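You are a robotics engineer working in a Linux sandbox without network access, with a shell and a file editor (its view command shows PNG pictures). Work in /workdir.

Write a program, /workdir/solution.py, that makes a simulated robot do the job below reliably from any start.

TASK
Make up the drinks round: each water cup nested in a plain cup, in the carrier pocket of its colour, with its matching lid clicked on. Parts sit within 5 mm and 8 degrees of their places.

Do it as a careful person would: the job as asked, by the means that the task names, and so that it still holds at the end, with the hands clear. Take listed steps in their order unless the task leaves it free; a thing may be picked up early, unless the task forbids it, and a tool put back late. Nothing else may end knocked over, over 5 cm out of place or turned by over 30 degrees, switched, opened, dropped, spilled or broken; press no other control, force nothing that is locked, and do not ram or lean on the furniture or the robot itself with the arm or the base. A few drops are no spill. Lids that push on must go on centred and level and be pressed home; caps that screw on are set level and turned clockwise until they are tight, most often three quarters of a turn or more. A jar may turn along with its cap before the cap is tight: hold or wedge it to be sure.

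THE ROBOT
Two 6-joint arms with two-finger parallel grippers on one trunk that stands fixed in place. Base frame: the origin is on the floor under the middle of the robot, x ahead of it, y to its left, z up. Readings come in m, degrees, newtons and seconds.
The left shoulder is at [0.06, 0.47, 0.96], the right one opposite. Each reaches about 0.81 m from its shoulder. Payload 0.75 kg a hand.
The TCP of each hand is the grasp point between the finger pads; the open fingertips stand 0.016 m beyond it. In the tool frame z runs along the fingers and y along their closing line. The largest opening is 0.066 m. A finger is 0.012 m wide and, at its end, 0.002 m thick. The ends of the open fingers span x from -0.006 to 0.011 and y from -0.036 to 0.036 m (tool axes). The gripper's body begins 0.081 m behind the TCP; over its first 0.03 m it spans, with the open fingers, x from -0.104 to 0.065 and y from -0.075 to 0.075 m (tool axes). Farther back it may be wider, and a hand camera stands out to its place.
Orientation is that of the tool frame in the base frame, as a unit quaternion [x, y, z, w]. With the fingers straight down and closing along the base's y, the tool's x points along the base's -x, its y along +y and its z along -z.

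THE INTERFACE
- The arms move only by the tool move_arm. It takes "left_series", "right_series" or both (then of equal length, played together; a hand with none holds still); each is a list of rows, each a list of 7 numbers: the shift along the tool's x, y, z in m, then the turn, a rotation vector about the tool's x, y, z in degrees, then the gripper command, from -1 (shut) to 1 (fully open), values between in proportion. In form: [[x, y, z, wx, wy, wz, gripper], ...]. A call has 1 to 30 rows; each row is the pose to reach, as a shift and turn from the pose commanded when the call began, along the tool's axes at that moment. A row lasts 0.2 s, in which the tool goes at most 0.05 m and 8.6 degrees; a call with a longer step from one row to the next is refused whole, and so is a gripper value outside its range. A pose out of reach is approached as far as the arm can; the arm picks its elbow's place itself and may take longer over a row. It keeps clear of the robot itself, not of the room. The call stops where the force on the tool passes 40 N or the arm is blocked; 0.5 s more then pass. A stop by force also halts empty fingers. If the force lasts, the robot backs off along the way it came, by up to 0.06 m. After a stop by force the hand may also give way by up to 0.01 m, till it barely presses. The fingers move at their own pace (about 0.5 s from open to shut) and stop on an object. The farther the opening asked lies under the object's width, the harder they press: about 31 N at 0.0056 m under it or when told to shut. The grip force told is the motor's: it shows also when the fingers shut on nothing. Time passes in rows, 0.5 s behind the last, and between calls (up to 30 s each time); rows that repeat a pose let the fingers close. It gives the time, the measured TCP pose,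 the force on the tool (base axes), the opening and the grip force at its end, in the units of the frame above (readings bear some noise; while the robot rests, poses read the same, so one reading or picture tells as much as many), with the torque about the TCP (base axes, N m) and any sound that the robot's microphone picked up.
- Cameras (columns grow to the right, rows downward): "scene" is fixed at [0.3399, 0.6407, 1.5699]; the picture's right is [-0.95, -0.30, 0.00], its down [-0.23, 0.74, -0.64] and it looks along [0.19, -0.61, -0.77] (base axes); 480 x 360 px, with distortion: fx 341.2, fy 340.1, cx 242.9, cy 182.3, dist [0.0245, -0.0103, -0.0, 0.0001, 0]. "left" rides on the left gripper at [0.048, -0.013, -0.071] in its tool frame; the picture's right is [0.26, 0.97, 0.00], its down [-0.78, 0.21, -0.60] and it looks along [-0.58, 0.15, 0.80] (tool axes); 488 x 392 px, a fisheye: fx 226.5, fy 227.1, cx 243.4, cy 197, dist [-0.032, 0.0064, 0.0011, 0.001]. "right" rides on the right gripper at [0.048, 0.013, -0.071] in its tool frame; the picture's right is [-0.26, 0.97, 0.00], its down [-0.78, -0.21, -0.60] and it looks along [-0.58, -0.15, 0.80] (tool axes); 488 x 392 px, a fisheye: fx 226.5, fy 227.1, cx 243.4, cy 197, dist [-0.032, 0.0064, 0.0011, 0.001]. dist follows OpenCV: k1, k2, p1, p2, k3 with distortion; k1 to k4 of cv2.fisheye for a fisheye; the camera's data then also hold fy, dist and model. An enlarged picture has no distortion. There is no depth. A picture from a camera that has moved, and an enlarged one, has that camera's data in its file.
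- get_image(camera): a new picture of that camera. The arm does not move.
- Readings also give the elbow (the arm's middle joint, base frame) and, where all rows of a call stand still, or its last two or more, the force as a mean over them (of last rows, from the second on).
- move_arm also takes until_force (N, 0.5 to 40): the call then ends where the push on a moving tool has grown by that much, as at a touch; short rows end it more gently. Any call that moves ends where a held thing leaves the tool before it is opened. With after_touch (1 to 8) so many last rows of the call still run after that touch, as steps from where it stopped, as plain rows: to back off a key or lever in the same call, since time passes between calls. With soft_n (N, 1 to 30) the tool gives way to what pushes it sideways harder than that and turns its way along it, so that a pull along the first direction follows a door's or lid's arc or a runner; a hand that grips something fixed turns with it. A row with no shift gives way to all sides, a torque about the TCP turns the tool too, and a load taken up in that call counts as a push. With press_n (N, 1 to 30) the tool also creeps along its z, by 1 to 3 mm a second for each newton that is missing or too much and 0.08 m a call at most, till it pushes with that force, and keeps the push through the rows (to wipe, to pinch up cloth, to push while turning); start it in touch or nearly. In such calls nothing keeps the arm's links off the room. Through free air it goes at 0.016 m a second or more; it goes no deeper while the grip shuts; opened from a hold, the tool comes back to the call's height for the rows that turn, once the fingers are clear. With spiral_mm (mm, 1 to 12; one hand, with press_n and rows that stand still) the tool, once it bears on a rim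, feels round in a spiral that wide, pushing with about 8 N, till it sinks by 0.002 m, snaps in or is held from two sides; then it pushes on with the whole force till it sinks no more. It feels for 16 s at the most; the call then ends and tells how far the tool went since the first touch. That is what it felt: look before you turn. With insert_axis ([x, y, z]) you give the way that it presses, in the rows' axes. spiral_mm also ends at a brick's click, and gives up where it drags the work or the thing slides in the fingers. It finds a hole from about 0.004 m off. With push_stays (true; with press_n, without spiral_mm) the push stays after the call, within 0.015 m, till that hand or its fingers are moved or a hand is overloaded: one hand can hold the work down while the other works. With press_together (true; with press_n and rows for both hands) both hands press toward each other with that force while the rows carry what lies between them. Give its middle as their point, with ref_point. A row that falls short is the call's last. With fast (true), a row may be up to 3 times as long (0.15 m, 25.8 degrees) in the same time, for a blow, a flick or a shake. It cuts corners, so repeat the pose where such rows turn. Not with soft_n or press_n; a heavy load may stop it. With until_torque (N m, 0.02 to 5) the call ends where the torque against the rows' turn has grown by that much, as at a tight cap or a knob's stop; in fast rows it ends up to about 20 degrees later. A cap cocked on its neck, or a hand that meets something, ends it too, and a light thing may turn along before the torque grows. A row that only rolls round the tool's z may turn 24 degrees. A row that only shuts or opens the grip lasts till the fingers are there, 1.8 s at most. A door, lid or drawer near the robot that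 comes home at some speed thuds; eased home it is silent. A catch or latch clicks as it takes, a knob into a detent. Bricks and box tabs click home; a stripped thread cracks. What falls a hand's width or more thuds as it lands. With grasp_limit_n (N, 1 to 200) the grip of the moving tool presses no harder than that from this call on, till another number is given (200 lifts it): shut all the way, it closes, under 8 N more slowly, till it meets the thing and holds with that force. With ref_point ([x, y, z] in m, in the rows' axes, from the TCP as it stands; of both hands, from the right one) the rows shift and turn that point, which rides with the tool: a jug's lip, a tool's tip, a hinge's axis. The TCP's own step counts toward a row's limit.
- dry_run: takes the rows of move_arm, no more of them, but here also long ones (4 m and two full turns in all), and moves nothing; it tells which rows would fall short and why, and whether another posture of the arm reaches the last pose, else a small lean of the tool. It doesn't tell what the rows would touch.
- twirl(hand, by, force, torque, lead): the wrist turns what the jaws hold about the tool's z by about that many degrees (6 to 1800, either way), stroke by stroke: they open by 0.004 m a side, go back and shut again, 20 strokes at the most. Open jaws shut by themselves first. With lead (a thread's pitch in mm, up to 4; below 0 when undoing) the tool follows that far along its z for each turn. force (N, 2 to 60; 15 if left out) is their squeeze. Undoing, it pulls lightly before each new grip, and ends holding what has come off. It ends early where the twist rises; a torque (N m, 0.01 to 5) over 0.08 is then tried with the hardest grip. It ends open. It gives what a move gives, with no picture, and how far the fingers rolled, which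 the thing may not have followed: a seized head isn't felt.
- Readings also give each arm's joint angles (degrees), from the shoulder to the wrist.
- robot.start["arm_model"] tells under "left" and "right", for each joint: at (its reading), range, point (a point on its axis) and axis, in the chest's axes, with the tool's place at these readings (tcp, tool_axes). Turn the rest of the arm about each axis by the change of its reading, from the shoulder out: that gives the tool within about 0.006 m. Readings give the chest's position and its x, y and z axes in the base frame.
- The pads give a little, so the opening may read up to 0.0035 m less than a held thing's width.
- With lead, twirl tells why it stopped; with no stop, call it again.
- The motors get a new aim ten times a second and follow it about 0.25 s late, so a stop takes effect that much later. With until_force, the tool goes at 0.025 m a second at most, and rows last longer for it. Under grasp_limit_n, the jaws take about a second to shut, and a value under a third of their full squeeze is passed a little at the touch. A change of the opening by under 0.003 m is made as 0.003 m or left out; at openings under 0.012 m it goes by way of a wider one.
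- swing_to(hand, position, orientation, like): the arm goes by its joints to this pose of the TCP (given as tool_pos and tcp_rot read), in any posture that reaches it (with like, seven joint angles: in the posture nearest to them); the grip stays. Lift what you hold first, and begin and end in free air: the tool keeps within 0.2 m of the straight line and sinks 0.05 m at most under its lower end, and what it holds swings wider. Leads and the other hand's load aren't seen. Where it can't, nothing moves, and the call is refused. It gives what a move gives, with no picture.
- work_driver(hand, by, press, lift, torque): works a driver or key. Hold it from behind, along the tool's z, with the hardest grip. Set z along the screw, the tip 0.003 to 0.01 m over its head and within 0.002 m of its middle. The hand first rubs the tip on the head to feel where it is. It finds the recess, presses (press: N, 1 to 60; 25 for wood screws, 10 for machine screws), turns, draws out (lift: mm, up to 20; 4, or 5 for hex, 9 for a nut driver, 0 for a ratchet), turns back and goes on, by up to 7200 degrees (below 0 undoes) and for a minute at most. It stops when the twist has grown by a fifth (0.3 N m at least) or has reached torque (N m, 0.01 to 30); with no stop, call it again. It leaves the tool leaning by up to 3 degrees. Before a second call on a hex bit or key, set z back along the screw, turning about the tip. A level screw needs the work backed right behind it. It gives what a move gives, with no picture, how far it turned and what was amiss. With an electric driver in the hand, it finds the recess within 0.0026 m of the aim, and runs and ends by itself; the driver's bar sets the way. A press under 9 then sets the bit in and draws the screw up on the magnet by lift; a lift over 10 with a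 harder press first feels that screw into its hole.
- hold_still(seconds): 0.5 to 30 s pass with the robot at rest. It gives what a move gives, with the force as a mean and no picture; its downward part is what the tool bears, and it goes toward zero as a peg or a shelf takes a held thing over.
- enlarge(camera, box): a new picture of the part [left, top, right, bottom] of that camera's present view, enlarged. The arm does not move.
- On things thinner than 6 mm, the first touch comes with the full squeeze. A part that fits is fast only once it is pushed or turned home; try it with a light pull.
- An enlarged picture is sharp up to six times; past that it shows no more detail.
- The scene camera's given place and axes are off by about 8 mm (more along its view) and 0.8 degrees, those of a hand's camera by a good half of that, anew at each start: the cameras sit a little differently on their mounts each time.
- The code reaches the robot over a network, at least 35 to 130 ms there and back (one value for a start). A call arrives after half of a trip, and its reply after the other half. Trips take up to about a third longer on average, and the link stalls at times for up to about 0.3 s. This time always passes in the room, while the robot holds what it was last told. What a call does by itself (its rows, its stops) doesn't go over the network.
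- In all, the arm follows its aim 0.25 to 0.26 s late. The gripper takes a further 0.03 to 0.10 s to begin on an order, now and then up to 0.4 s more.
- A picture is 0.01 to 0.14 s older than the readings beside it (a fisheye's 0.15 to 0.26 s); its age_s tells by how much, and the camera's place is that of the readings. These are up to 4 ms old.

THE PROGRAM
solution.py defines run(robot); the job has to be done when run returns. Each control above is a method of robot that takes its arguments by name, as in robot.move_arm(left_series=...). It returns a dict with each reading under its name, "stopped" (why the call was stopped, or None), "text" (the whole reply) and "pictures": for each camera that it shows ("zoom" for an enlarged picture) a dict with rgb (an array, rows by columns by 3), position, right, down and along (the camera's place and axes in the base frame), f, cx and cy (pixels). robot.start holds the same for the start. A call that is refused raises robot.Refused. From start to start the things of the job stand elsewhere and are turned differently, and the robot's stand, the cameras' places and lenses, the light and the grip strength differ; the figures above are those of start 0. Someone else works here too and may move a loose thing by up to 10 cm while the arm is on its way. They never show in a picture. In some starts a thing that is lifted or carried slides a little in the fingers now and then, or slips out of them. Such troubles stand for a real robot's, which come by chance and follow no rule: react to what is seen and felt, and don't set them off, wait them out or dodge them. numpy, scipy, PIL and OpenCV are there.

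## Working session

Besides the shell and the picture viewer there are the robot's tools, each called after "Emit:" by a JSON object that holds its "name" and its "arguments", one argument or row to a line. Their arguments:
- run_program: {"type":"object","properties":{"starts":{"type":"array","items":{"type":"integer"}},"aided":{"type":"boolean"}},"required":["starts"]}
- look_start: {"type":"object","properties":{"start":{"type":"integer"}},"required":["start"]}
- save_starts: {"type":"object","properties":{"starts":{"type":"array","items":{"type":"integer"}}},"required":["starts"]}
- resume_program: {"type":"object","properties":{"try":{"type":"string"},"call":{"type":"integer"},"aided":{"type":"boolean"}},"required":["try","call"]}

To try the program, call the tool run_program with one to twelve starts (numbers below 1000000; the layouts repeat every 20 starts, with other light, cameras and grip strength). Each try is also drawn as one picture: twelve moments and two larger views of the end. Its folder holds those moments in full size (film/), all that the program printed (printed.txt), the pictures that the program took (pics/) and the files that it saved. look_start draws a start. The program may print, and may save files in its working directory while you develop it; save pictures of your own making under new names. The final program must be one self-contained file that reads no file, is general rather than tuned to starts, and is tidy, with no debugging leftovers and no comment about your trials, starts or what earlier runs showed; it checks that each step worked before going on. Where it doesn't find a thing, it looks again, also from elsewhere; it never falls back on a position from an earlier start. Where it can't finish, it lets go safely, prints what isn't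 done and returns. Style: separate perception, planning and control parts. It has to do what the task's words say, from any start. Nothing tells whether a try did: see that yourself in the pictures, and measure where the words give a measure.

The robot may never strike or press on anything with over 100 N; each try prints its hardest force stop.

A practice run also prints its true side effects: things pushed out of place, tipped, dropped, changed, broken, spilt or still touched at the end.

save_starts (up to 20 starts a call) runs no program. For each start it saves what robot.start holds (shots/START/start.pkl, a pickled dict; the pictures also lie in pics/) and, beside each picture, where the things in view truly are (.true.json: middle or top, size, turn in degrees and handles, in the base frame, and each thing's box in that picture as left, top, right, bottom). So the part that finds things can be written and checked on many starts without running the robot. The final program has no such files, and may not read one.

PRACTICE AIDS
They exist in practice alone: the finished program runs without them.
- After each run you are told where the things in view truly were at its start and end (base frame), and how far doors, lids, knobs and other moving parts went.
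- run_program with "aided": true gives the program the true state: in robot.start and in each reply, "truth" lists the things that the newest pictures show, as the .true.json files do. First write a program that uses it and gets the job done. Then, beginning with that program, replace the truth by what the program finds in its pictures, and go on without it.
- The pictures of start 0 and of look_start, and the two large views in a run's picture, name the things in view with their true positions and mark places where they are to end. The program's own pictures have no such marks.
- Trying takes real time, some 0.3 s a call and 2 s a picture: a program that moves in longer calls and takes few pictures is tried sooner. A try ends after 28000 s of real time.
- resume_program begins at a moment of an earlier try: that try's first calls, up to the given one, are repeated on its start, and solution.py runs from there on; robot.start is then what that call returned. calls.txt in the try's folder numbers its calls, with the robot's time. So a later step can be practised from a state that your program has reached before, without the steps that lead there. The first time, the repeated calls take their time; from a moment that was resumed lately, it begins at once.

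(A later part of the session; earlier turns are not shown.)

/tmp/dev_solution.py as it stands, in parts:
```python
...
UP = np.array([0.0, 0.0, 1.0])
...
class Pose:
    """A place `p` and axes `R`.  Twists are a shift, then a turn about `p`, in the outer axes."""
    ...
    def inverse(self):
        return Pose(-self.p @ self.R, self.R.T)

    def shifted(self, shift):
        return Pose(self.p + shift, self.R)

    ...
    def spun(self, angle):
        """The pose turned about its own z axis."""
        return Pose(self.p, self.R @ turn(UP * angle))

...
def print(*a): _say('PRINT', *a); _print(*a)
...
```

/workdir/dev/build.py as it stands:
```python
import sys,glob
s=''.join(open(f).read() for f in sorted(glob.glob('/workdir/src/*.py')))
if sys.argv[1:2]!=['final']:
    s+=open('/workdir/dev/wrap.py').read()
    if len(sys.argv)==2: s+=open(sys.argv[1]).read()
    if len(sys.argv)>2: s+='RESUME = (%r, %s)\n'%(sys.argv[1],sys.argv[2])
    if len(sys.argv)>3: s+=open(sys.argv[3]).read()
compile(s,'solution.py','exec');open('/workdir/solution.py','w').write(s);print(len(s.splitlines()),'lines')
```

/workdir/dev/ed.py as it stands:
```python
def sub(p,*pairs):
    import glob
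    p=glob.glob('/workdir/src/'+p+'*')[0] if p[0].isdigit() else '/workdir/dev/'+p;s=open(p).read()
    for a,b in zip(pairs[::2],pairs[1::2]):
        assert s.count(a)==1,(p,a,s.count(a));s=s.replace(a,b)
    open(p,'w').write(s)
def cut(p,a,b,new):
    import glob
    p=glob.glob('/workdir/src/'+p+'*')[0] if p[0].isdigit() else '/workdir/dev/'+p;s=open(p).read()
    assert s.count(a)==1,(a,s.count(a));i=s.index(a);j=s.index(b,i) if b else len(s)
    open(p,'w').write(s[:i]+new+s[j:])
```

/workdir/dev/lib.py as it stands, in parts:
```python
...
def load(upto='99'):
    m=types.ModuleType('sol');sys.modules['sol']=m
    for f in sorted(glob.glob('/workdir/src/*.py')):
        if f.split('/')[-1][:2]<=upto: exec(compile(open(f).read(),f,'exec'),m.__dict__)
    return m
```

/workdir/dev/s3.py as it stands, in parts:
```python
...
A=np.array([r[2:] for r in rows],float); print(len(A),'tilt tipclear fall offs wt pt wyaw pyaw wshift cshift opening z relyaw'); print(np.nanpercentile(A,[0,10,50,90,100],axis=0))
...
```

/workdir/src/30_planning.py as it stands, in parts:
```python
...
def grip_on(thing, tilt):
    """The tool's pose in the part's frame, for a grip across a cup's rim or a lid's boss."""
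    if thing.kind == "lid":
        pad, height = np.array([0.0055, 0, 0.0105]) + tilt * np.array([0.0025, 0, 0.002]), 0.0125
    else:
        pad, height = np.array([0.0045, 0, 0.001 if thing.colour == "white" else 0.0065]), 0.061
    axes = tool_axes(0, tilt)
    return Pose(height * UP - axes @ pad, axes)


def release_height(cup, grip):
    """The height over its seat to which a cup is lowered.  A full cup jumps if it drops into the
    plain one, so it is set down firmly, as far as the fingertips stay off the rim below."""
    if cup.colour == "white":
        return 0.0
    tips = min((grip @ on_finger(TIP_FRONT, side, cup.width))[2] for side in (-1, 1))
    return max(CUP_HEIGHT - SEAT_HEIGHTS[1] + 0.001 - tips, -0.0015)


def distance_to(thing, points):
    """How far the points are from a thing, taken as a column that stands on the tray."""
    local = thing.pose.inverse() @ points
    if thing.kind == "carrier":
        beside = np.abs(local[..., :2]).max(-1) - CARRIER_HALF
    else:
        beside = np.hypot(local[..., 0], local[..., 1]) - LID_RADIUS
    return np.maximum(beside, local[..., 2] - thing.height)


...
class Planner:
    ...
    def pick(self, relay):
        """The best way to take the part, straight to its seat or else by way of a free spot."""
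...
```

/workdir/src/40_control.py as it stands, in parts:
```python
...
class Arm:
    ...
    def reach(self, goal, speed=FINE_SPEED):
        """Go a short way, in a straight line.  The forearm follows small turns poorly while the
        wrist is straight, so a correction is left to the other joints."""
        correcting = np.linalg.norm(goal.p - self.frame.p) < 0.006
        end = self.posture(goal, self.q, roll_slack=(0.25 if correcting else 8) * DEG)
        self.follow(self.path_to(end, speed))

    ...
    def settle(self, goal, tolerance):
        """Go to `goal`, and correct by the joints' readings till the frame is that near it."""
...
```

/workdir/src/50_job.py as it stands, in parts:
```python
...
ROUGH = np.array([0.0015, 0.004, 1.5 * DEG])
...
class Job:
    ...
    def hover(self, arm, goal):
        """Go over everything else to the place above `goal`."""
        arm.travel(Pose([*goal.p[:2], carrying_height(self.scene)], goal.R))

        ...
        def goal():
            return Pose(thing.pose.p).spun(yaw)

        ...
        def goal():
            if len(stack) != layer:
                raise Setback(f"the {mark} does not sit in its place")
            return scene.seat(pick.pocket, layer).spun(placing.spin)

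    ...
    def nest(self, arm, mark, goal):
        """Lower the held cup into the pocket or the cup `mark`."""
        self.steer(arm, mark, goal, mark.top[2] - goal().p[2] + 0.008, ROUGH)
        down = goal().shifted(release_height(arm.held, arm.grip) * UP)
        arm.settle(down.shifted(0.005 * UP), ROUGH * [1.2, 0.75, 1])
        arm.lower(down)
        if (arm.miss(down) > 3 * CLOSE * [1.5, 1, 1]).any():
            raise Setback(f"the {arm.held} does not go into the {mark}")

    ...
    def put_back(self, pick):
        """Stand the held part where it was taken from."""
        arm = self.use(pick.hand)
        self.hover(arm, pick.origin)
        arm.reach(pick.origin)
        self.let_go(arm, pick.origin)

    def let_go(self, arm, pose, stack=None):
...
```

```bash
cd /workdir/dev; python3 s3.py 015 016 020 | cut -c1-150; python3 - <<'E'
import pickle,numpy as np
R=pickle.load(open('/tmp/rel.pkl','rb')); A=np.array([r[2:] for r in R],float)
for f in range(-1,8):
    m=np.round(A[:,2])==f; print(f,m.sum(),'jolts',((np.abs(A[m,6])>3)|(np.abs(A[m,7])>3)|(A[m,8]>2.5)).sum())
E
```

```text
116 tilt tipclear fall offs wt pt wyaw pyaw wshift cshift opening z relyaw
[[ 13.1   0.2   0.    0.    0.    0.  -48.  -43.    0.    0.   51.8 801.    0. ]
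 [ 15.9   1.8   2.    0.    0.    0.   -3.5  -2.5   0.    0.   52.8 802.   28.5]
 [ 30.8   4.1   4.    1.    1.    0.    0.    0.    1.    0.   53.5 802.  188. ]
 [ 50.1   6.4   6.5   1.4   2.    1.    2.    3.    2.    0.   54.1 805.  304.5]
 [ 56.1  10.6   9.    2.2   3.    4.   35.   36.    5.    2.2  54.5 806.  358. ]]
015_start10 227 [ 23.5   6.2   6.    1.4   1.    0.  -48.  -43.    3.    0.   53.6 803.  275. ]
016_start23 145 [ 39.4   6.4   4.    0.    0.    0.   35.   36.    2.    1.   53.8 805.   11. ]
020_start33 153 [ 52.3   3.9   4.    1.    1.    1.  -29.  -28.    2.8   1.   54.  803.  289. ]
020_start30 181 [ 50.5   4.6   5.    1.    2.    0.  -17.  -15.    4.2   2.2  54.1 803.   74. ]
020_start34 133 [ 25.6   2.    3.    1.    2.    2.   11.   12.    1.4   2.2  52.8 804.  347. ]
020_start41 149 [ 53.3   3.5   4.    0.    2.    1.    3.   -2.    4.5   2.   54.  803.   49. ]
020_start30 247 [ 27.7   6.3   3.    1.    1.    1.   -1.    1.    5.    0.   53.7 805.  277. ]
020_start31 232 [ 31.4   1.8   5.    1.4   1.    1.   -4.   -1.    2.8   0.   53.6 802.  255. ]
015_start16 114 [ 30.9   9.    5.    1.    2.    1.   -1.    5.    2.2   0.   52.9 803.   78. ]
016_start35 154 [ 27.7   3.5   5.    0.    1.    1.   -6.    3.    1.4   0.   52.8 802.  153. ]
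016_start28 178 [ 20.1   4.6   4.    1.4   0.    0.    6.    2.    1.4   0.   53.3 803.  247. ]
016_start35 118 [ 39.2   2.3   4.    0.    1.    1.    5.   -3.    1.4   0.   52.8 802.   82. ]
020_start42 188 [ 16.4   4.9   4.    0.    0.    0.   -7.   -1.    1.4   0.   54.  803.   42. ]
020_start30 199 [ 35.6   5.2   6.    0.    1.    0.    1.   -6.    1.4   0.   54.1 802.  245. ]
-1 0 jolts 0
0 3 jolts 0
1 4 jolts 0
2 12 jolts 0
3 12 jolts 5
4 30 jolts 9
5 24 jolts 6
6 19 jolts 6
7 8 jolts 2
```

```bash
cd /workdir/dev; cat ed.py; python3 - <<'E'
from ed import *
sub('30','0.001 if thing.colour == "white" else 0.0065]','0.001 if thing.colour == "white" else 0.0045]')
cut('30','def release_height(cup, grip):','def distance_to(','''def setting_depth(cup):
    """How far past its seat a cup is lowered.  A full cup jumps if it drops into the plain one, so
    it goes down till it rests, or till the fingertips meet the rim below."""
    return 0.0 if cup.colour == "white" else 0.0015


''')
sub('50','down = goal().shifted(release_height(arm.held, arm.grip) * UP)\n        arm.settle(down.shifted(0.005 * UP), ROUGH * [1.2, 0.75, 1])',
 'arm.settle(goal().shifted(0.0045 * UP), ROUGH * [1.2, 0.75, 1])\n        down = goal().shifted(-setting_depth(arm.held) * UP)')
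sub('50','''        self.hover(arm, pick.origin)
        arm.reach(pick.origin)
        self.let_go(arm, pick.origin)''','''        spot = Pose(pick.origin.p).spun((pick.origin @ pick.grip @ arm.grip.inverse()).yaw)
        self.hover(arm, spot)
        arm.reach(spot)
        self.let_go(arm, spot)''')
E
grep -n "def setting_depth" -B3 -A10 ../src/30_planning.py; grep -n "def nest" -A10 ../src/50_job.py; python3 build.py
```

```text
def sub(p,*pairs):
    import glob
    p=glob.glob('/workdir/src/'+p+'*')[0] if p[0].isdigit() else '/workdir/dev/'+p;s=open(p).read()
    for a,b in zip(pairs[::2],pairs[1::2]):
        assert s.count(a)==1,(p,a,s.count(a));s=s.replace(a,b)
    open(p,'w').write(s)
def cut(p,a,b,new):
    import glob
    p=glob.glob('/workdir/src/'+p+'*')[0] if p[0].isdigit() else '/workdir/dev/'+p;s=open(p).read()
    assert s.count(a)==1,(a,s.count(a));i=s.index(a);j=s.index(b,i) if b else len(s)
    open(p,'w').write(s[:i]+new+s[j:])
36-    return Pose(height * UP - axes @ pad, axes)
37-
38-
39:def setting_depth(cup):
40-    """How far past its seat a cup is lowered.  A full cup jumps if it drops into the plain one, so
41-    it goes down till it rests, or till the fingertips meet the rim below."""
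42-    return 0.0 if cup.colour == "white" else 0.0015
43-
44-
45-def distance_to(thing, points):
46-    """How far the points are from a thing, taken as a column that stands on the tray."""
47-    local = thing.pose.inverse() @ points
48-    if thing.kind == "carrier":
49-        beside = np.abs(local[..., :2]).max(-1) - CARRIER_HALF
189:    def nest(self, arm, mark, goal):
190-        """Lower the held cup into the pocket or the cup `mark`."""
191-        self.steer(arm, mark, goal, mark.top[2] - goal().p[2] + 0.008, ROUGH)
192-        arm.settle(goal().shifted(0.0045 * UP), ROUGH * [1.2, 0.75, 1])
193-        down = goal().shifted(-setting_depth(arm.held) * UP)
194-        arm.lower(down)
195-        if (arm.miss(down) > 3 * CLOSE * [1.5, 1, 1]).any():
196-            raise Setback(f"the {arm.held} does not go into the {mark}")
197-
198-    def press(self, arm, mark, goal):
199-        """Centre the held lid on the cup `mark`, and press harder and harder till it clicks."""
1979 lines
```

Emit:
{"name": "run_program", "arguments": {
  "starts": [59,45,47,48,51,55,33,30,34,10,23,41],
  "aided": true
}}

```text
start 59: the program ran to its end; ended at 576 s after 315 calls; force stops 0; side effects: none; picture: runs/035_start59/film.png
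truly, at the start (base frame, m): cup carrier middle [0.548, 0.06, 0.771], turned -90.0 degrees; plain cup middle [0.609, 0.286, 0.786], turned 116.0 degrees; water cup middle [0.517, -0.277, 0.786], turned 95.0 degrees; plain cup middle [0.372, 0.278, 0.786], turned -100.0 degrees; water cup middle [0.369, -0.266, 0.786], turned 5.0 degrees; plain cup middle [0.615, 0.398, 0.786], turned -16.0 degrees; water cup middle [0.626, -0.267, 0.786], turned -110.0 degrees; plain cup middle [0.462, 0.388, 0.786], turned -18.0 degrees; water cup middle [0.595, -0.182, 0.786], turned 86.0 degrees; cup lid middle [0.395, 0.015, 0.763], turned -90.0 degrees; cup lid middle [0.395, 0.195, 0.763], turned -90.0 degrees; cup lid middle [0.468, -0.135, 0.763], turned -92.0 degrees; cup lid middle [0.395, 0.105, 0.763], turned -90.0 degrees; drinks tray middle [0.503, 0.06, 0.754], turned -90.0 degrees
truly, at the end (base frame, m): cup carrier middle [0.548, 0.06, 0.771], turned -90.0 degrees; plain cup middle [0.593, 0.015, 0.79], turned 94.0 degrees; water cup middle [0.595, 0.107, 0.803], turned 149.0 degrees; plain cup middle [0.5, 0.106, 0.79], turned -107.0 degrees; water cup middle [0.593, 0.015, 0.805], turned 8.0 degrees; plain cup middle [0.595, 0.107, 0.79], turned -49.0 degrees; water cup middle [0.5, 0.106, 0.803], turned -71.0 degrees; plain cup middle [0.501, 0.014, 0.79], turned -53.0 degrees; cup lid middle [0.595, 0.107, 0.839], turned -88.0 degrees; cup lid middle [0.593, 0.015, 0.84], turned -92.0 degrees; cup lid middle [0.5, 0.106, 0.839], turned -91.0 degrees; cup lid middle [0.501, 0.014, 0.84], turned -91.0 degrees
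The round is made up.
calls 315 looks 99 robot time 575.8 wall 790

start 45: the program ran to its end; ended at 747 s after 426 calls; force stops 0; side effects: spilled 74 ml or g; something was spilt; picture: runs/035_start45/film.png
truly, at the start (base frame, m): cup carrier middle [0.482, -0.073, 0.771], turned -92.0 degrees; plain cup middle [0.543, 0.145, 0.786], turned -75.0 degrees; water cup middle [0.332, -0.371, 0.786], turned -166.0 degrees; plain cup middle [0.423, 0.253, 0.786], turned 167.0 degrees; water cup middle [0.426, -0.334, 0.786], turned -39.0 degrees; plain cup middle [0.455, 0.148, 0.786], turned -107.0 degrees; water cup middle [0.54, -0.406, 0.786], turned -12.0 degrees; plain cup middle [0.34, 0.229, 0.786], turned 178.0 degrees; water cup middle [0.503, -0.226, 0.786], turned 93.0 degrees; cup lid middle [0.328, -0.113, 0.763], turned -92.0 degrees; cup lid middle [0.334, 0.067, 0.763], turned -92.0 degrees; cup lid middle [0.313, -0.278, 0.763], turned -92.0 degrees; cup lid middle [0.331, -0.023, 0.763], turned -92.0 degrees; drinks tray middle [0.437, -0.072, 0.754], turned -92.0 degrees
truly, at the end (base frame, m): cup carrier middle [0.482, -0.073, 0.771], turned -92.0 degrees; plain cup middle [0.362, -0.598, 0.776], turned 174.0 degrees; water cup middle [0.365, -0.585, 0.778], turned 169.0 degrees; plain cup middle [0.435, -0.118, 0.79], turned 139.0 degrees; water cup middle [0.527, -0.12, 0.802], turned -23.0 degrees; plain cup middle [0.436, -0.026, 0.79], turned -108.0 degrees; water cup middle [0.436, -0.026, 0.803], turned 36.0 degrees; plain cup middle [0.527, -0.12, 0.79], turned 139.0 degrees; water cup middle [0.435, -0.118, 0.802], turned 103.0 degrees; cup lid middle [0.328, -0.113, 0.763], turned -92.0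 degrees; cup lid middle [0.527, -0.12, 0.838], turned -94.0 degrees; cup lid middle [0.436, -0.026, 0.838], turned -92.0 degrees; cup lid middle [0.435, -0.118, 0.837], turned -93.0 degrees
Setback: the red water cup does not sit in its place
Not done: the plain cup of the red pocket, the red water cup of the red pocket, the red lid of the red pocket.
calls 426 looks 144 robot time 746.6 wall 1343

start 47: the program ran to its end; ended at 560 s after 320 calls; force stops 0; side effects: none; picture: runs/035_start47/film.png
truly, at the start (base frame, m): cup carrier middle [0.535, -0.115, 0.771], turned -91.0 degrees; plain cup middle [0.568, 0.085, 0.786], turned -91.0 degrees; water cup middle [0.43, -0.445, 0.786], turned 93.0 degrees; plain cup middle [0.593, 0.22, 0.786], turned -140.0 degrees; water cup middle [0.377, -0.346, 0.786], turned -26.0 degrees; plain cup middle [0.383, 0.104, 0.786], turned 11.0 degrees; water cup middle [0.533, -0.397, 0.786], turned -177.0 degrees; plain cup middle [0.389, 0.223, 0.786], turned -34.0 degrees; water cup middle [0.556, -0.283, 0.786], turned 80.0 degrees; cup lid middle [0.381, -0.158, 0.763], turned -91.0 degrees; cup lid middle [0.384, 0.022, 0.763], turned -91.0 degrees; cup lid middle [0.38, -0.248, 0.763], turned -91.0 degrees; cup lid middle [0.382, -0.068, 0.763], turned -91.0 degrees; drinks tray middle [0.49, -0.114, 0.754], turned -91.0 degrees
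truly, at the end (base frame, m): cup carrier middle [0.534, -0.115, 0.771], turned -91.0 degrees; plain cup middle [0.579, -0.163, 0.79], turned -108.0 degrees; water cup middle [0.58, -0.071, 0.805], turned 129.0 degrees; plain cup middle [0.489, -0.07, 0.79], turned -173.0 degrees; water cup middle [0.579, -0.163, 0.803], turned -18.0 degrees; plain cup middle [0.58, -0.071, 0.79], turned -10.0 degrees; water cup middle [0.489, -0.07, 0.803], turned -137.0 degrees; plain cup middle [0.487, -0.162, 0.79], turned -62.0 degrees; water cup middle [0.487, -0.162, 0.802], turned 100.0 degrees; cup lid middle [0.58, -0.071, 0.84], turned -89.0 degrees; cup lid middle [0.579, -0.163, 0.838], turned -89.0 degrees; cup lid middle [0.489, -0.07, 0.839], turned -91.0 degrees; cup lid middle [0.487, -0.162, 0.837], turned -91.0 degrees; drinks tray middle [0.49, -0.114, 0.754], turned -91.0 degrees
The round is made up.
calls 320 looks 104 robot time 560.1 wall 749

start 48: the program ran to its end; ended at 543 s after 304 calls; force stops 0; side effects: none; picture: runs/035_start48/film.png
truly, at the start (base frame, m): cup carrier middle [0.532, -0.083, 0.771], turned -91.0 degrees; plain cup middle [0.589, 0.095, 0.786], turned 1.0 degrees; water cup middle [0.349, -0.354, 0.786], turned 106.0 degrees; plain cup middle [0.561, 0.235, 0.786], turned 75.0 degrees; water cup middle [0.517, -0.388, 0.786], turned -96.0 degrees; plain cup middle [0.446, 0.119, 0.786], turned -91.0 degrees; water cup middle [0.614, -0.384, 0.786], turned -63.0 degrees; plain cup middle [0.465, 0.239, 0.786], turned -42.0 degrees; water cup middle [0.612, -0.23, 0.786], turned -86.0 degrees; cup lid middle [0.378, -0.125, 0.763], turned -91.0 degrees; cup lid middle [0.382, 0.055,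 0.763], turned -91.0 degrees; cup lid middle [0.377, -0.215, 0.763], turned -91.0 degrees; cup lid middle [0.38, -0.035, 0.763], turned -91.0 degrees; drinks tray middle [0.487, -0.082, 0.754], turned -91.0 degrees
truly, at the end (base frame, m): cup carrier middle [0.533, -0.083, 0.771], turned -91.0 degrees; plain cup middle [0.487, -0.036, 0.79], turned -10.0 degrees; water cup middle [0.579, -0.037, 0.803], turned 124.0 degrees; plain cup middle [0.486, -0.127, 0.79], turned 38.0 degrees; water cup middle [0.577, -0.13, 0.803], turned -77.0 degrees; plain cup middle [0.579, -0.037, 0.79], turned -110.0 degrees; water cup middle [0.487, -0.036, 0.803], turned -28.0 degrees; plain cup middle [0.577, -0.13, 0.79], turned -77.0 degrees; water cup middle [0.486, -0.127, 0.803], turned -70.0 degrees; cup lid middle [0.579, -0.037, 0.838], turned -91.0 degrees; cup lid middle [0.577, -0.13, 0.838], turned -91.0 degrees; cup lid middle [0.487, -0.036, 0.839], turned -89.0 degrees; cup lid middle [0.486, -0.127, 0.839], turned -91.0 degrees
The round is made up.
calls 304 looks 100 robot time 543.2 wall 777

start 51: the program ran to its end; ended at 647 s after 367 calls; force stops 0; side effects: none; picture: runs/035_start51/film.png
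truly, at the start (base frame, m): cup carrier middle [0.587, -0.072, 0.771], turned -90.0 degrees; plain cup middle [0.67, 0.08, 0.786], turned 10.0 degrees; water cup middle [0.453, -0.394, 0.786], turned 77.0 degrees; plain cup middle [0.674, 0.258, 0.786], turned 98.0 degrees; water cup middle [0.54, -0.236, 0.786], turned -11.0 degrees; plain cup middle [0.541, 0.126, 0.786], turned -90.0 degrees; water cup middle [0.598, -0.356, 0.786], turned -55.0 degrees; plain cup middle [0.411, 0.169, 0.786], turned 128.0 degrees; water cup middle [0.643, -0.256, 0.786], turned -22.0 degrees; cup lid middle [0.434, -0.118, 0.763], turned -90.0 degrees; cup lid middle [0.433, 0.062, 0.763], turned -90.0 degrees; cup lid middle [0.422, -0.27, 0.763], turned 84.0 degrees; cup lid middle [0.434, -0.028, 0.763], turned -90.0 degrees; drinks tray middle [0.542, -0.072, 0.754], turned -90.0 degrees
truly, at the end (base frame, m): cup carrier middle [0.587, -0.072, 0.771], turned -90.0 degrees; plain cup middle [0.542, -0.118, 0.79], turned -33.0 degrees; water cup middle [0.633, -0.026, 0.803], turned 102.0 degrees; plain cup middle [0.541, -0.027, 0.79], turned 66.0 degrees; water cup middle [0.632, -0.119, 0.803], turned -6.0 degrees; plain cup middle [0.632, -0.119, 0.79], turned -114.0 degrees; water cup middle [0.541, -0.027, 0.802], turned -24.0 degrees; plain cup middle [0.633, -0.026, 0.79], turned 102.0 degrees; water cup middle [0.542, -0.118, 0.806], turned -5.0 degrees; cup lid middle [0.633, -0.026, 0.838], turned -90.0 degrees; cup lid middle [0.632, -0.119, 0.838], turned -89.0 degrees; cup lid middle [0.541, -0.027, 0.838], turned -92.0 degrees; cup lid middle [0.542, -0.118, 0.841], turned -90.0 degrees
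The round is made up.
calls 367 looks 112 robot time 647.4 wall 861

start 55: the program ran to its end; ended at 1025 s after 564 calls; force stops 0; side effects: spilled 12 ml or g; something was spilt; picture: runs/035_start55/film.png
truly, at the start (base frame, m): cup carrier middle [0.487, -0.005, 0.771], turned -90.0 degrees; plain cup middle [0.563, 0.212, 0.786], turned -153.0 degrees; water cup middle [0.319, -0.22, 0.786], turned -91.0 degrees; plain cup middle [0.545, 0.338, 0.786], turned 149.0 degrees; water cup middle [0.42, -0.175, 0.786], turned -86.0 degrees; plain cup middle [0.326, 0.24, 0.786], turned -55.0 degrees; water cup middle [0.499, -0.3, 0.786], turned -118.0 degrees; plain cup middle [0.43, 0.302, 0.786], turned -145.0 degrees; water cup middle [0.563, -0.184, 0.786], turned 65.0 degrees; cup lid middle [0.325, -0.336, 0.763], turned -68.0 degrees; cup lid middle [0.335, 0.131, 0.763], turned -90.0 degrees; cup lid middle [0.324, -0.048, 0.763], turned -66.0 degrees; cup lid middle [0.334, 0.041, 0.763], turned -90.0 degrees; drinks tray middle [0.442, -0.005, 0.754], turned -90.0 degrees
truly, at the end (base frame, m): cup carrier middle [0.489, -0.006, 0.771], turned -89.0 degrees; plain cup middle [0.534, 0.041, 0.79], turned -162.0 degrees; water cup middle [0.534, 0.041, 0.803], turned -90.0 degrees; plain cup middle [0.442, 0.04, 0.79], turned 124.0 degrees; water cup middle [0.536, -0.052, 0.802], turned -79.0 degrees; plain cup middle [0.439, -0.051, 0.798], turned -19.0 degrees; water cup middle [0.442, 0.04, 0.803], turned -91.0 degrees; plain cup middle [0.536, -0.052, 0.79], turned -169.0 degrees; water cup middle [0.434, -0.048, 0.81], turned 122.0 degrees; cup lid middle [0.325, -0.336, 0.763], turned -68.0 degrees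; cup lid middle [0.536, -0.052, 0.837], turned -87.0 degrees; cup lid middle [0.324, -0.048, 0.763], turned -66.0 degrees; cup lid middle [0.334, 0.041, 0.763], turned -90.0 degrees; drinks tray middle [0.442, -0.005, 0.754], turned -90.0 degrees
Setback: the left arm was stopped: stopped in row 1 (left hand): the held thing left the tool; the commanded pose is now the measured one
Setback: the left arm was stopped: stopped in row 10 (left hand): the held thing left the tool; the commanded pose is now the measured one
Setback: the yellow water cup does not sit in its place
Setback: the yellow water cup has moved
Setback: the fingers have missed the plain cup
Setback: the fingers have missed the plain cup
Setback: the fingers have missed the plain cup
Setback: the fingers have missed the plain cup
Setback: the fingers have missed the plain cup
Setback: the red lid cannot be taken as planned
Setback: the red lid cannot be taken as planned
f.step)
  File "solution.py", line 1822, in attempt
    return action(*arguments)
  File "solution.py", line 1904, in <lambda>
    g = getattr(cls, name); setattr(cls, name, lambda s, *a, **k: f(g, s, *a, **k))
                                                                  ~^^^^^^^^^^^^^^^
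  File "solution.py", line 1954, in _
    if s._n > MAX_SETBACKS: raise RuntimeError('too many setbacks')
                            ^^^^^^^^^^^^^^^^^^^^^^^^^^^^^^^^^^^^^^^
RuntimeError: too many setbacks

calls 564 looks 204 robot time 1025.3 wall 1356

start 33: the program ran to its end; ended at 523 s after 294 calls; force stops 0; side effects: none; picture: runs/035_start33/film.png
truly, at the start (base frame, m): cup carrier middle [0.49, 0.04, 0.771], turned -90.0 degrees; plain cup middle [0.549, 0.217, 0.786], turned -11.0 degrees; water cup middle [0.414, -0.289, 0.786], turned 127.0 degrees; plain cup middle [0.555, 0.354, 0.786], turned -116.0 degrees; water cup middle [0.43, -0.179, 0.786], turned -172.0 degrees; plain cup middle [0.424, 0.21, 0.786], turned 71.0 degrees; water cup middle [0.576, -0.274, 0.786], turned -50.0 degrees; plain cup middle [0.36, 0.306, 0.786], turned 127.0 degrees; water cup middle [0.544, -0.123, 0.786], turned 146.0 degrees; cup lid middle [0.337, -0.006, 0.763], turned -90.0 degrees; cup lid middle [0.322, 0.197, 0.763], turned -128.0 degrees; cup lid middle [0.324, -0.138, 0.763], turned -144.0 degrees; cup lid middle [0.337, 0.084, 0.763], turned -90.0 degrees; drinks tray middle [0.445, 0.04, 0.754], turned -90.0 degrees
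truly, at the end (base frame, m): cup carrier middle [0.49, 0.041, 0.771], turned -89.0 degrees; plain cup middle [0.536, -0.005, 0.79], turned -29.0 degrees; water cup middle [0.534, 0.088, 0.803], turned 146.0 degrees; plain cup middle [0.534, 0.088, 0.79], turned -142.0 degrees; water cup middle [0.536, -0.005, 0.804], turned -170.0 degrees; plain cup middle [0.445, -0.005, 0.79], turned 52.0 degrees; water cup middle [0.442, 0.086, 0.801], turned -15.0 degrees; plain cup middle [0.442, 0.086, 0.79], turned 111.0 degrees; water cup middle [0.445, -0.005, 0.802], turned 160.0 degrees; cup lid middle [0.534, 0.088, 0.838], turned -92.0 degrees; cup lid middle [0.536, -0.005, 0.84], turned -96.0 degrees; cup lid middle [0.442, 0.086, 0.837], turned -90.0 degrees; cup lid middle [0.445, -0.005, 0.838], turned -89.0 degrees
The round is made up.
calls 294 looks 91 robot time 522.9 wall 765

start 30: the program ran to its end; ended at 602 s after 333 calls; force stops 0; side effects: none; picture: runs/035_start30/film.png
truly, at the start (base frame, m): cup carrier middle [0.586, -0.052, 0.771], turned -88.0 degrees; plain cup middle [0.617, 0.132, 0.786], turned -89.0 degrees; water cup middle [0.495, -0.341, 0.786], turned 129.0 degrees; plain cup middle [0.587, 0.279, 0.786], turned 46.0 degrees; water cup middle [0.54, -0.228, 0.786], turned 109.0 degrees; plain cup middle [0.523, 0.138, 0.786], turned -107.0 degrees; water cup middle [0.591, -0.35, 0.786], turned -116.0 degrees; plain cup middle [0.473, 0.285, 0.786], turned 90.0 degrees; water cup middle [0.654, -0.249, 0.786], turned -105.0 degrees; cup lid middle [0.435, -0.103, 0.763], turned -88.0 degrees; cup lid middle [0.415, 0.182, 0.763], turned -4.0 degrees; cup lid middle [0.439, -0.193, 0.763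], turned -88.0 degrees; cup lid middle [0.432, -0.013, 0.763], turned -88.0 degrees; drinks tray middle [0.541, -0.054, 0.754], turned -88.0 degrees
truly, at the end (base frame, m): cup carrier middle [0.586, -0.052, 0.771], turned -88.0 degrees; plain cup middle [0.537, -0.009, 0.79], turned -101.0 degrees; water cup middle [0.629, -0.005, 0.803], turned 157.0 degrees; plain cup middle [0.544, -0.1, 0.79], turned 7.0 degrees; water cup middle [0.634, -0.094, 0.804], turned 114.0 degrees; plain cup middle [0.634, -0.094, 0.79], turned -135.0 degrees; water cup middle [0.537, -0.009, 0.802], turned -83.0 degrees; plain cup middle [0.629, -0.005, 0.79], turned 85.0 degrees; water cup middle [0.544, -0.1, 0.806], turned -90.0 degrees; cup lid middle [0.629, -0.005, 0.838], turned -88.0 degrees; cup lid middle [0.634, -0.094, 0.84], turned -85.0 degrees; cup lid middle [0.537, -0.009, 0.838], turned -86.0 degrees; cup lid middle [0.544, -0.1, 0.841], turned -86.0 degrees
The round is made up.
calls 333 looks 101 robot time 601.8 wall 829

start 34: the program ran to its end; ended at 551 s after 322 calls; force stops 0; side effects: none; picture: runs/035_start34/film.png
truly, at the start (base frame, m): cup carrier middle [0.487, 0.016, 0.771], turned -91.0 degrees; plain cup middle [0.512, 0.178, 0.786], turned 167.0 degrees; water cup middle [0.306, -0.217, 0.786], turned -156.0 degrees; plain cup middle [0.502, 0.358, 0.786], turned 133.0 degrees; water cup middle [0.418, -0.154, 0.786], turned 165.0 degrees; plain cup middle [0.319, 0.298, 0.786], turned -172.0 degrees; water cup middle [0.474, -0.296, 0.786], turned -95.0 degrees; plain cup middle [0.4, 0.322, 0.786], turned -91.0 degrees; water cup middle [0.553, -0.184, 0.786], turned 99.0 degrees; cup lid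 middle [0.327, -0.036, 0.763], turned -1.0 degrees; cup lid middle [0.335, 0.152, 0.763], turned -91.0 degrees; cup lid middle [0.332, -0.118, 0.763], turned -91.0 degrees; cup lid middle [0.334, 0.062, 0.763], turned -91.0 degrees; drinks tray middle [0.442, 0.016, 0.754], turned -91.0 degrees; drinks leaflet middle [0.75, 0.108, 0.883], turned -97.0 degrees
truly, at the end (base frame, m): cup carrier middle [0.487, 0.016, 0.771], turned -91.0 degrees; plain cup middle [0.532, -0.031, 0.79], turned 153.0 degrees; water cup middle [0.534, 0.061, 0.803], turned -151.0 degrees; plain cup middle [0.534, 0.061, 0.79], turned 101.0 degrees; water cup middle [0.532, -0.031, 0.805], turned 166.0 degrees; plain cup middle [0.44, 0.064, 0.79], turned 173.0 degrees; water cup middle [0.44, 0.064, 0.802], turned -61.0 degrees; plain cup middle [0.44, -0.029, 0.79], turned -127.0 degrees; water cup middle [0.44, -0.029, 0.805], turned 115.0 degrees; cup lid middle [0.534, 0.061, 0.839], turned -90.0 degrees; cup lid middle [0.532, -0.031, 0.841], turned -91.0 degrees; cup lid middle [0.441, 0.064, 0.837], turned -90.0 degrees; cup lid middle [0.44, -0.029, 0.841], turned -91.0 degrees
Setback: the right arm was stopped: right hand out of reach, approached as far as the arm can
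The round is made up.
calls 322 looks 95 robot time 550.9 wall 764

start 10: the program ran to its end; ended at 685 s after 376 calls; force stops 0; side effects: none; picture: runs/035_start10/film.png
truly, at the start (base frame, m): cup carrier middle [0.586, -0.052, 0.771], turned -88.0 degrees; plain cup middle [0.617, 0.132, 0.786], turned -89.0 degrees; water cup middle [0.495, -0.341, 0.786], turned 129.0 degrees; plain cup middle [0.587, 0.279, 0.786], turned 46.0 degrees; water cup middle [0.54, -0.228, 0.786], turned 109.0 degrees; plain cup middle [0.523, 0.138, 0.786], turned -107.0 degrees; water cup middle [0.591, -0.35, 0.786], turned -116.0 degrees; plain cup middle [0.473, 0.285, 0.786], turned 90.0 degrees; water cup middle [0.654, -0.249, 0.786], turned -105.0 degrees; cup lid middle [0.435, -0.103, 0.763], turned -88.0 degrees; cup lid middle [0.415, 0.182, 0.763], turned -4.0 degrees; cup lid middle [0.439, -0.193, 0.763], turned -88.0 degrees; cup lid middle [0.432, -0.013, 0.763], turned -88.0 degrees; drinks tray middle [0.541, -0.054, 0.754], turned -88.0 degrees
truly, at the end (base frame, m): cup carrier middle [0.586, -0.052, 0.771], turned -88.0 degrees; plain cup middle [0.54, -0.007, 0.79], turned -102.0 degrees; water cup middle [0.63, -0.005, 0.803], turned 145.0 degrees; plain cup middle [0.542, -0.1, 0.79], turned -7.0 degrees; water cup middle [0.633, -0.098, 0.804], turned 115.0 degrees; plain cup middle [0.633, -0.098, 0.79], turned -135.0 degrees; water cup middle [0.54, -0.007, 0.803], turned -84.0 degrees; plain cup middle [0.63, -0.005, 0.79], turned 73.0 degrees; water cup middle [0.542, -0.1, 0.802], turned -79.0 degrees; cup lid middle [0.63, -0.005, 0.838], turned -89.0 degrees; cup lid middle [0.633, -0.098, 0.839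], turned -85.0 degrees; cup lid middle [0.54, -0.007, 0.839], turned -86.0 degrees; cup lid middle [0.542, -0.1, 0.837], turned -89.0 degrees
The round is made up.
calls 376 looks 107 robot time 684.7 wall 855

start 23: the program ran to its end; ended at 581 s after 332 calls; force stops 0; side effects: none; picture: runs/035_start23/film.png
truly, at the start (base frame, m): cup carrier middle [0.532, -0.056, 0.771], turned -91.0 degrees; plain cup middle [0.616, 0.184, 0.786], turned 170.0 degrees; water cup middle [0.405, -0.352, 0.786], turned 26.0 degrees; plain cup middle [0.612, 0.278, 0.786], turned 62.0 degrees; water cup middle [0.469, -0.254, 0.786], turned 37.0 degrees; plain cup middle [0.498, 0.191, 0.786], turned 40.0 degrees; water cup middle [0.58, -0.367, 0.786], turned -64.0 degrees; plain cup middle [0.383, 0.27, 0.786], turned -35.0 degrees; water cup middle [0.603, -0.269, 0.786], turned -153.0 degrees; cup lid middle [0.378, -0.097, 0.763], turned -91.0 degrees; cup lid middle [0.382, 0.083, 0.763], turned -91.0 degrees; cup lid middle [0.375, -0.187, 0.763], turned -91.0 degrees; cup lid middle [0.38, -0.007, 0.763], turned -91.0 degrees; drinks tray middle [0.487, -0.055, 0.754], turned -91.0 degrees
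truly, at the end (base frame, m): cup carrier middle [0.531, -0.056, 0.771], turned -91.0 degrees; plain cup middle [0.486, -0.01, 0.79], turned 148.0 degrees; water cup middle [0.578, -0.013, 0.803], turned 50.0 degrees; plain cup middle [0.578, -0.013, 0.79], turned 32.0 degrees; water cup middle [0.577, -0.104, 0.803], turned 43.0 degrees; plain cup middle [0.577, -0.104, 0.79], turned 7.0 degrees; water cup middle [0.486, -0.01, 0.802], turned -32.0 degrees; plain cup middle [0.485, -0.102, 0.79], turned -63.0 degrees; water cup middle [0.485, -0.102, 0.802], turned -135.0 degrees; cup lid middle [0.578, -0.013, 0.839], turned -91.0 degrees; cup lid middle [0.577, -0.104, 0.838], turned -93.0 degrees; cup lid middle [0.486, -0.01, 0.838], turned -91.0 degrees; cup lid middle [0.485, -0.102, 0.837], turned -91.0 degrees
Setback: the right arm was stopped: right hand out of reach, approached as far as the arm can
The round is made up.
calls 332 looks 99 robot time 581.4 wall 799

start 41: the program ran to its end; ended at 525 s after 307 calls; force stops 0; side effects: none; picture: runs/035_start41/film.png
truly, at the start (base frame, m): cup carrier middle [0.53, 0.013, 0.771], turned -89.0 degrees; plain cup middle [0.6, 0.162, 0.786], turned -15.0 degrees; water cup middle [0.39, -0.295, 0.786], turned 2.0 degrees; plain cup middle [0.512, 0.31, 0.786], turned 140.0 degrees; water cup middle [0.476, -0.211, 0.786], turned -72.0 degrees; plain cup middle [0.471, 0.184, 0.786], turned -161.0 degrees; water cup middle [0.544, -0.314, 0.786], turned -3.0 degrees; plain cup middle [0.396, 0.291, 0.786], turned 164.0 degrees; water cup middle [0.577, -0.144, 0.786], turned -84.0 degrees; cup lid middle [0.377, -0.034, 0.763], turned -89.0 degrees; cup lid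 middle [0.374, 0.146, 0.763], turned -89.0 degrees; cup lid middle [0.372, -0.178, 0.763], turned -165.0 degrees; cup lid middle [0.376, 0.056, 0.763], turned -89.0 degrees; drinks tray middle [0.485, 0.013, 0.754], turned -89.0 degrees
truly, at the end (base frame, m): cup carrier middle [0.533, 0.01, 0.771], turned -90.0 degrees; plain cup middle [0.578, 0.056, 0.79], turned -20.0 degrees; water cup middle [0.578, 0.056, 0.803], turned 16.0 degrees; plain cup middle [0.486, 0.055, 0.79], turned 102.0 degrees; water cup middle [0.579, -0.034, 0.803], turned -58.0 degrees; plain cup middle [0.486, -0.037, 0.79], turned -179.0 degrees; water cup middle [0.486, 0.055, 0.802], turned 30.0 degrees; plain cup middle [0.579, -0.034, 0.79], turned 158.0 degrees; water cup middle [0.486, -0.037, 0.803], turned -71.0 degrees; cup lid middle [0.578, 0.056, 0.839], turned -88.0 degrees; cup lid middle [0.579, -0.034, 0.839], turned -90.0 degrees; cup lid middle [0.486, 0.055, 0.837], turned -90.0 degrees; cup lid middle [0.486, -0.037, 0.838], turned -88.0 degrees
Setback: the left arm was stopped: stopped in row 6 (left hand): the held thing left the tool; the commanded pose is now the measured one
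The round is made up.
calls 307 looks 92 robot time 525.4 wall 793
```

```bash
cd /workdir/dev; python3 s3.py 035 | cut -c1-150; for s in 45 55; do grep -v "stops so far" ../runs/035_start$s/log.txt | cut -c1-215 | grep -B14 -m1 "PRINT.*does not sit"; done
```

```text
45 tilt tipclear fall offs wt pt wyaw pyaw wshift cshift opening z relyaw
[[ 14.2  -2.4  -1.    0.    0.    0.   -2.   -1.    0.    0.   51.5 801.    0. ]
 [ 16.2  -0.9   0.    0.    0.    0.   -1.    0.    0.    0.   52.8 802.   18.4]
 [ 28.    0.1   0.    0.    1.    0.    0.    0.    1.    0.   53.6 803.  148. ]
 [ 48.3   2.9   1.    1.    1.    1.    1.    1.    1.4   0.   54.3 804.  288. ]
 [ 54.2   3.9   2.    1.4   1.    1.    8.    8.    4.2   1.   55.  805.  345. ]]
035_start41 133 [ 31.8  -1.1  -1.    1.4   0.    0.    3.    3.    4.2   1.   54.  805.  148. ]
035_start30 154 [ 52.7  -0.6   1.    0.    0.    0.    8.    8.    1.4   0.   53.5 803.   74. ]
035_start55 222 [ 14.2  -1.8   0.    0.    0.    0.   -1.    1.    3.6   1.   52.5 803.  146. ]
035_start33 132 [ 30.9  -0.2  -1.    1.    1.    1.    0.    0.    2.2   0.   53.6 804.  223. ]
035_start41 199 [ 35.4   0.7   0.    1.    1.    1.    0.    0.    2.    0.   53.2 803.  288. ]
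035_start59 207 [ 42.9  -0.1   0.    0.    1.    1.    1.    1.    1.4   0.   52.8 803.   36. ]
035_start59 188 [ 27.5   2.2   0.    0.    1.    1.    1.    2.    1.    0.   53.2 804.  171. ]
035_start48 186 [ 19.9  -0.3   1.    0.    0.    0.   -2.    1.    1.    0.   53.4 802.  345. ]
035_start33 195 [ 37.7   3.9   0.    1.    1.    1.    1.    0.    1.4   0.   53.6 804.  231. ]
035_start48 205 [ 19.6  -1.3   0.    1.    1.    1.   -1.    0.    1.4   0.   53.  803.  253. ]
035_start30 199 [ 31.3  -0.9   1.    0.    1.    1.    0.    1.    1.4   0.   53.9 802.   19. ]
035_start23 220 [ 16.1  -0.5   2.    0.    1.    0.    0.    2.    1.    0.   54.1 801.  290. ]
035_start55 161 [ 38.7   0.1   1.    1.    1.    0.   -1.   -1.    1.    0.   52.9 803.   72. ]
035_start23 159 [ 39.1  -0.5   1.    1.    0.    0.    0.    0.    1.4   0.   53.8 802.   18. ]
   #148 r move n3 err [-1.1  0.2 -4.8] [ 0.2  0.7 -0.2] want [0.06, 0.16, 2.39, -0.03, -2.99, -0.26] miss [-0.04, 0.7, -0.55, 0.15, 0.51, 0.1] F [3.3, 2.8, 3.8]
   #149 r move n1 err [-0.9  0.6 -4.7] [0.1 0.6 0. ] want [0.0, -0.7, 0.56, -0.01, -0.52, -0.46] miss [0.03, 0.65, -0.47, 0.06, 0.4, 0.0] F [5.0, 5.6, -1.8]
   #150 r move n1 err [-0.2  0.4 -4.1] [ 0.1  0.3 -0. ] want [-0.05, -0.65, 0.47, -0.01, -0.4, -0.12] miss [0.01, 0.52, -0.28, 0.06, 0.07, 0.02] F [3.8, 2.8, -2.6]
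   #151 r move n1 err [ 0.1  0.4 -3.8] [ 0.1  0.3 -0.1] want [-0.02, -0.52, 0.28, -0.01, -0.08, -0.14] miss [0.03, 0.56, -0.41, 0.01, 0.16, 0.15] F [10.2, 8.6, -3.0]
  #152 LOOK48 r t273 [0.  0.1 0.2] [-0. -0.  0.] HELD 0.87 sq0.134 [-0.4  0.1  0.2] [0.  0.2 0. ] C:93 pc:92 pc:100 
  steered z0.830 [-0.3  0.7 -3.4] [0.  0.5 0.4] q [43.  49.7 46.7  0.7 59.9 -1. ]
   #153 r move n9 err [-0.3 -0.2 -5.1] [-0.1  0.1  0.1] want [-0.0, 2.18, 5.48, -0.28, -8.13, 0.55] miss [0.01, 0.37, 0.27, -0.09, -0.55, -0.09] F [9.8, 8.6, 7.3]
   #154 r move n1 err [1.1 0.6 0.7] [ 0.1  0.  -0.3] want [0.01, -0.37, -0.27, 0.0, 0.56, 0.3] miss [0.06, 0.26, -0.66, -0.07, 0.41, 0.39] F [-1.2, -2.4, -5.8]
   #155 r move n5 err [0.6 1.1 1.7] [ 0.2 -0.2  0.3] want [-0.08, 0.16, 1.01, 0.13, -1.19, -0.56] miss [-0.03, -0.17, 0.05, 0.44, -0.08, -0.45] F [-8.3, -7.1, 4.2]
   #156 r move n1 err [0.4 1.  1.6] [ 0.2 -0.1  0.1] want [-0.07, 0.17, -0.05, -0.02, 0.07, -0.56] miss [0.01, -0.11, -0.07, 0.24, 0.08, -0.12] F [1.0, 0.5, 4.6]
   #157 r move n1 err [ 0.3  2.4 -0. ] [ 0.3 -0.2  0.1] want [-0.06, 0.11, 0.07, -0.03, -0.08, -0.38] miss [0.09, -0.1, 0.25, 0.39, -0.32, -0.13] F [-7.0, -5.7, 3.6]
   #158 fingers 0.066 -> 0.0533 force 0.2 drift [-0.1  0.1  0. ]
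   #159 r move n9 err [-0.5  0.1 -3. ] [ 0.1  0.4 -0.1] want [-0.0, -4.04, -9.26, -0.05, 13.29, 0.09] miss [-0.01, 0.51, -0.5, 0.05, 0.42, 0.11] F [1.4, 1.1, -7.0]
  #160 LOOK49 r t288 [-0.4 -0.4  0. ] [-0.  0. -0.]  C:95 pc:100 MISSING 1
PRINT Setback: the red water cup does not sit in its place
  #212 LOOK71 r t386 [ 0.3  0.3 -0.9] [-0.1 -0.   0. ] HELD 0.91 sq0.117 [-0.3  0.2  0.5] [ 0.2 -0.1 -0. ] C:97 bl:100 yl:96 pc:100 gwc:97 
   #213 r move n6 err [1.  1.4 0.5] [ 0.4 -0.1 -0. ] want [0.11, 1.43, 2.85, -0.45, -4.62, -0.07] miss [-0.07, 0.07, -0.18, 0.5, -0.01, -0.17] F [2.2, 1.9, 4.8]
   #214 r move n1 err [-1.4  0.7 -0.6] [ 0.1  0.3 -0.2] want [-0.05, -0.03, 0.12, -0.08, 0.08, -1.55] miss [0.05, 0.05, -0.0, 0.04, 0.3, 0.23] F [8.0, 8.3, 1.0]
   #215 r move n1 err [1.5 0.5 0.2] [ 0.  -0.4 -0. ] want [-0.04, -0.05, 0.01, -0.08, -0.3, -0.08] miss [0.04, -0.02, 0.06, 0.01, -0.41, 0.07] F [3.7, 4.0, -0.2]
   #216 r move n1 err [0.8 0.4 0.2] [ 0.1 -0.3  0.1] want [-0.03, 0.02, -0.05, -0.06, 0.4, 0.15] miss [0.0, -0.08, 0.15, 0.12, -0.32, -0.19] F [3.4, 3.8, -2.5]
  #217 LOOK72 r t393 [-0.1  0.2 -0.2] [ 0.  -0.1 -0. ] HELD 0.90 sq0.116 [ 0.  -0.  -0.1] [-0.  0.  0.] C:97 bl:100 yl:100 pc:97 rwc:100 
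  steered z0.829 [ 0.8  0.6 -0.2] [ 0.1 -0.3  1.2] q [45.5 38.6 64.1  5.1 65.3  1.8]
   #218 r move n9 err [ 0.2  0.4 -0.2] [-0.1 -0.2  0.6] want [0.06, 3.45, 4.07, -0.29, -7.29, 1.16] miss [0.02, -0.13, 0.32, 0.12, -0.41, -0.66] F [2.3, 2.0, 3.6]
   #219 r move n5 err [0.1 0.3 1.8] [ 0.1 -0.   0.2] want [-0.05, 0.61, 0.0, -0.02, -0.39, 0.29] miss [-0.01, -0.14, -0.1, 0.14, 0.21, -0.32] F [-6.8, -7.6, 3.7]
   #220 r move n1 err [1.  0.1 1.8] [-0.  -0.2 -0.1] want [-0.01, 0.14, 0.08, -0.03, -0.2, -0.1] miss [0.04, -0.15, -0.05, -0.07, -0.04, 0.16] F [-0.1, -0.2, 6.4]
   #221 r move n1 err [0.9 0.8 1.1] [ 0.1 -0.2 -0. ] want [-0.02, 0.14, 0.06, -0.02, 0.03, 0.2] miss [0.02, -0.06, -0.08, 0.17, -0.05, -0.02] F [-0.5, -1.3, 5.9]
   #222 fingers 0.066 -> 0.0657 force 0.1 drift [-0.3  3.   0.1]
   #223 r move n9 err [0.2 1.  0.9] [ 0.2 -0.1  0.1] want [-0.0, -5.07, -7.94, -0.26, 13.01, 0.54] miss [-0.01, -0.11, 0.04, 0.24, -0.03, -0.12] F [-0.8, -0.8, -6.9]
  #224 LOOK73 r t406 [-0.4  1.4 -0.6] [-0.  -0.1 -0.2]  C:81 bl:100 yl:97 pc:81 pc:21 rwc:100 bwc:100 gwc:100 ywc:66 
PRINT Setback: the yellow water cup does not sit in its place
```

```bash
cd /workdir/dev; python3 - <<'E'
import pickle,numpy as np
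for s,ns in ((45,range(155,160)),(55,range(219,224))):
  D=pickle.load(open('/workdir/runs/035_start%d/dev.pkl'%s,'rb'))
  for n,name,kw,r in D['calls']:
    if n in ns:
        p=np.array(r['right_tool_pos'])
        print(n,r['time_s'],p,r['right_opening'],r['right_finger_force'],r['right_ft_force'],r['stopped'],r.get('heard'),[(t['name'][0],t['centre'],t['tilt'],t['yaw']) for t in r['truth'] if np.linalg.norm(t['centre'][:2]-p[:2])<.04])
E
```

```text
155 279.4 [ 0.5309 -0.0274  0.8392] 0.0518 7.6 [-8.3, -7.1, 4.2] None None [('p', [0.529, -0.028, 0.791], 2, -90.0), ('w', [0.529, -0.028, 0.803], 2, -144.0)]
156 280.7 [ 0.5309 -0.0275  0.8391] 0.0518 7.9 [1.0, 0.5, 4.6] None None [('p', [0.529, -0.028, 0.79], 2, -89.0), ('w', [0.529, -0.028, 0.803], 2, -143.0)]
157 282.6 [ 0.5299 -0.0267  0.8375] 0.0515 8.8 [-7.0, -5.7, 3.6] None None [('p', [0.529, -0.028, 0.79], 0, -89.0), ('w', [0.529, -0.028, 0.802], 0, -144.0)]
158 284.8 [ 0.5297 -0.0267  0.8375] 0.0533 0.2 [5.0, 4.5, -1.3] None None [('p', [0.528, -0.028, 0.79], 0, -89.0), ('w', [0.529, -0.028, 0.802], 0, -144.0)]
159 287.7 [ 0.5292 -0.0265  0.9221] 0.0533 0.1 [1.4, 1.1, -7.0] None None [('p', [0.529, -0.027, 0.875], 0, -89.0), ('w', [0.529, -0.028, 0.886], 0, -144.0)]
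219 398.3 [ 0.4473 -0.0544  0.84  ] 0.0525 7.8 [-6.8, -7.6, 3.7] None None [('p', [0.442, -0.051, 0.79], 0, -66.0), ('w', [0.442, -0.051, 0.804], 0, 80.0)]
220 399.7 [ 0.4478 -0.054   0.84  ] 0.0525 7.4 [-0.1, -0.2, 6.4] None None [('p', [0.442, -0.051, 0.79], 0, -66.0), ('w', [0.442, -0.05, 0.804], 1, 80.0)]
221 401.1 [ 0.4475 -0.0537  0.8393] 0.0525 7.6 [-0.5, -1.3, 5.9] None None [('p', [0.442, -0.05, 0.79], 0, -66.0), ('w', [0.442, -0.05, 0.803], 0, 80.0)]
222 403.4 [ 0.4455 -0.0521  0.8395] 0.0657 0.1 [0.7, 3.0, 0.0] None None [('p', [0.445, -0.052, 0.791], 2, -65.0), ('w', [0.445, -0.052, 0.803], 2, 79.0)]
223 406.3 [ 0.444  -0.051   0.9275] 0.0659 0.1 [-0.8, -0.8, -6.9] None None [('p', [0.44, -0.049, 0.799], 30, -13.0), ('w', [0.435, -0.045, 0.809], 30, 126.0)]
```

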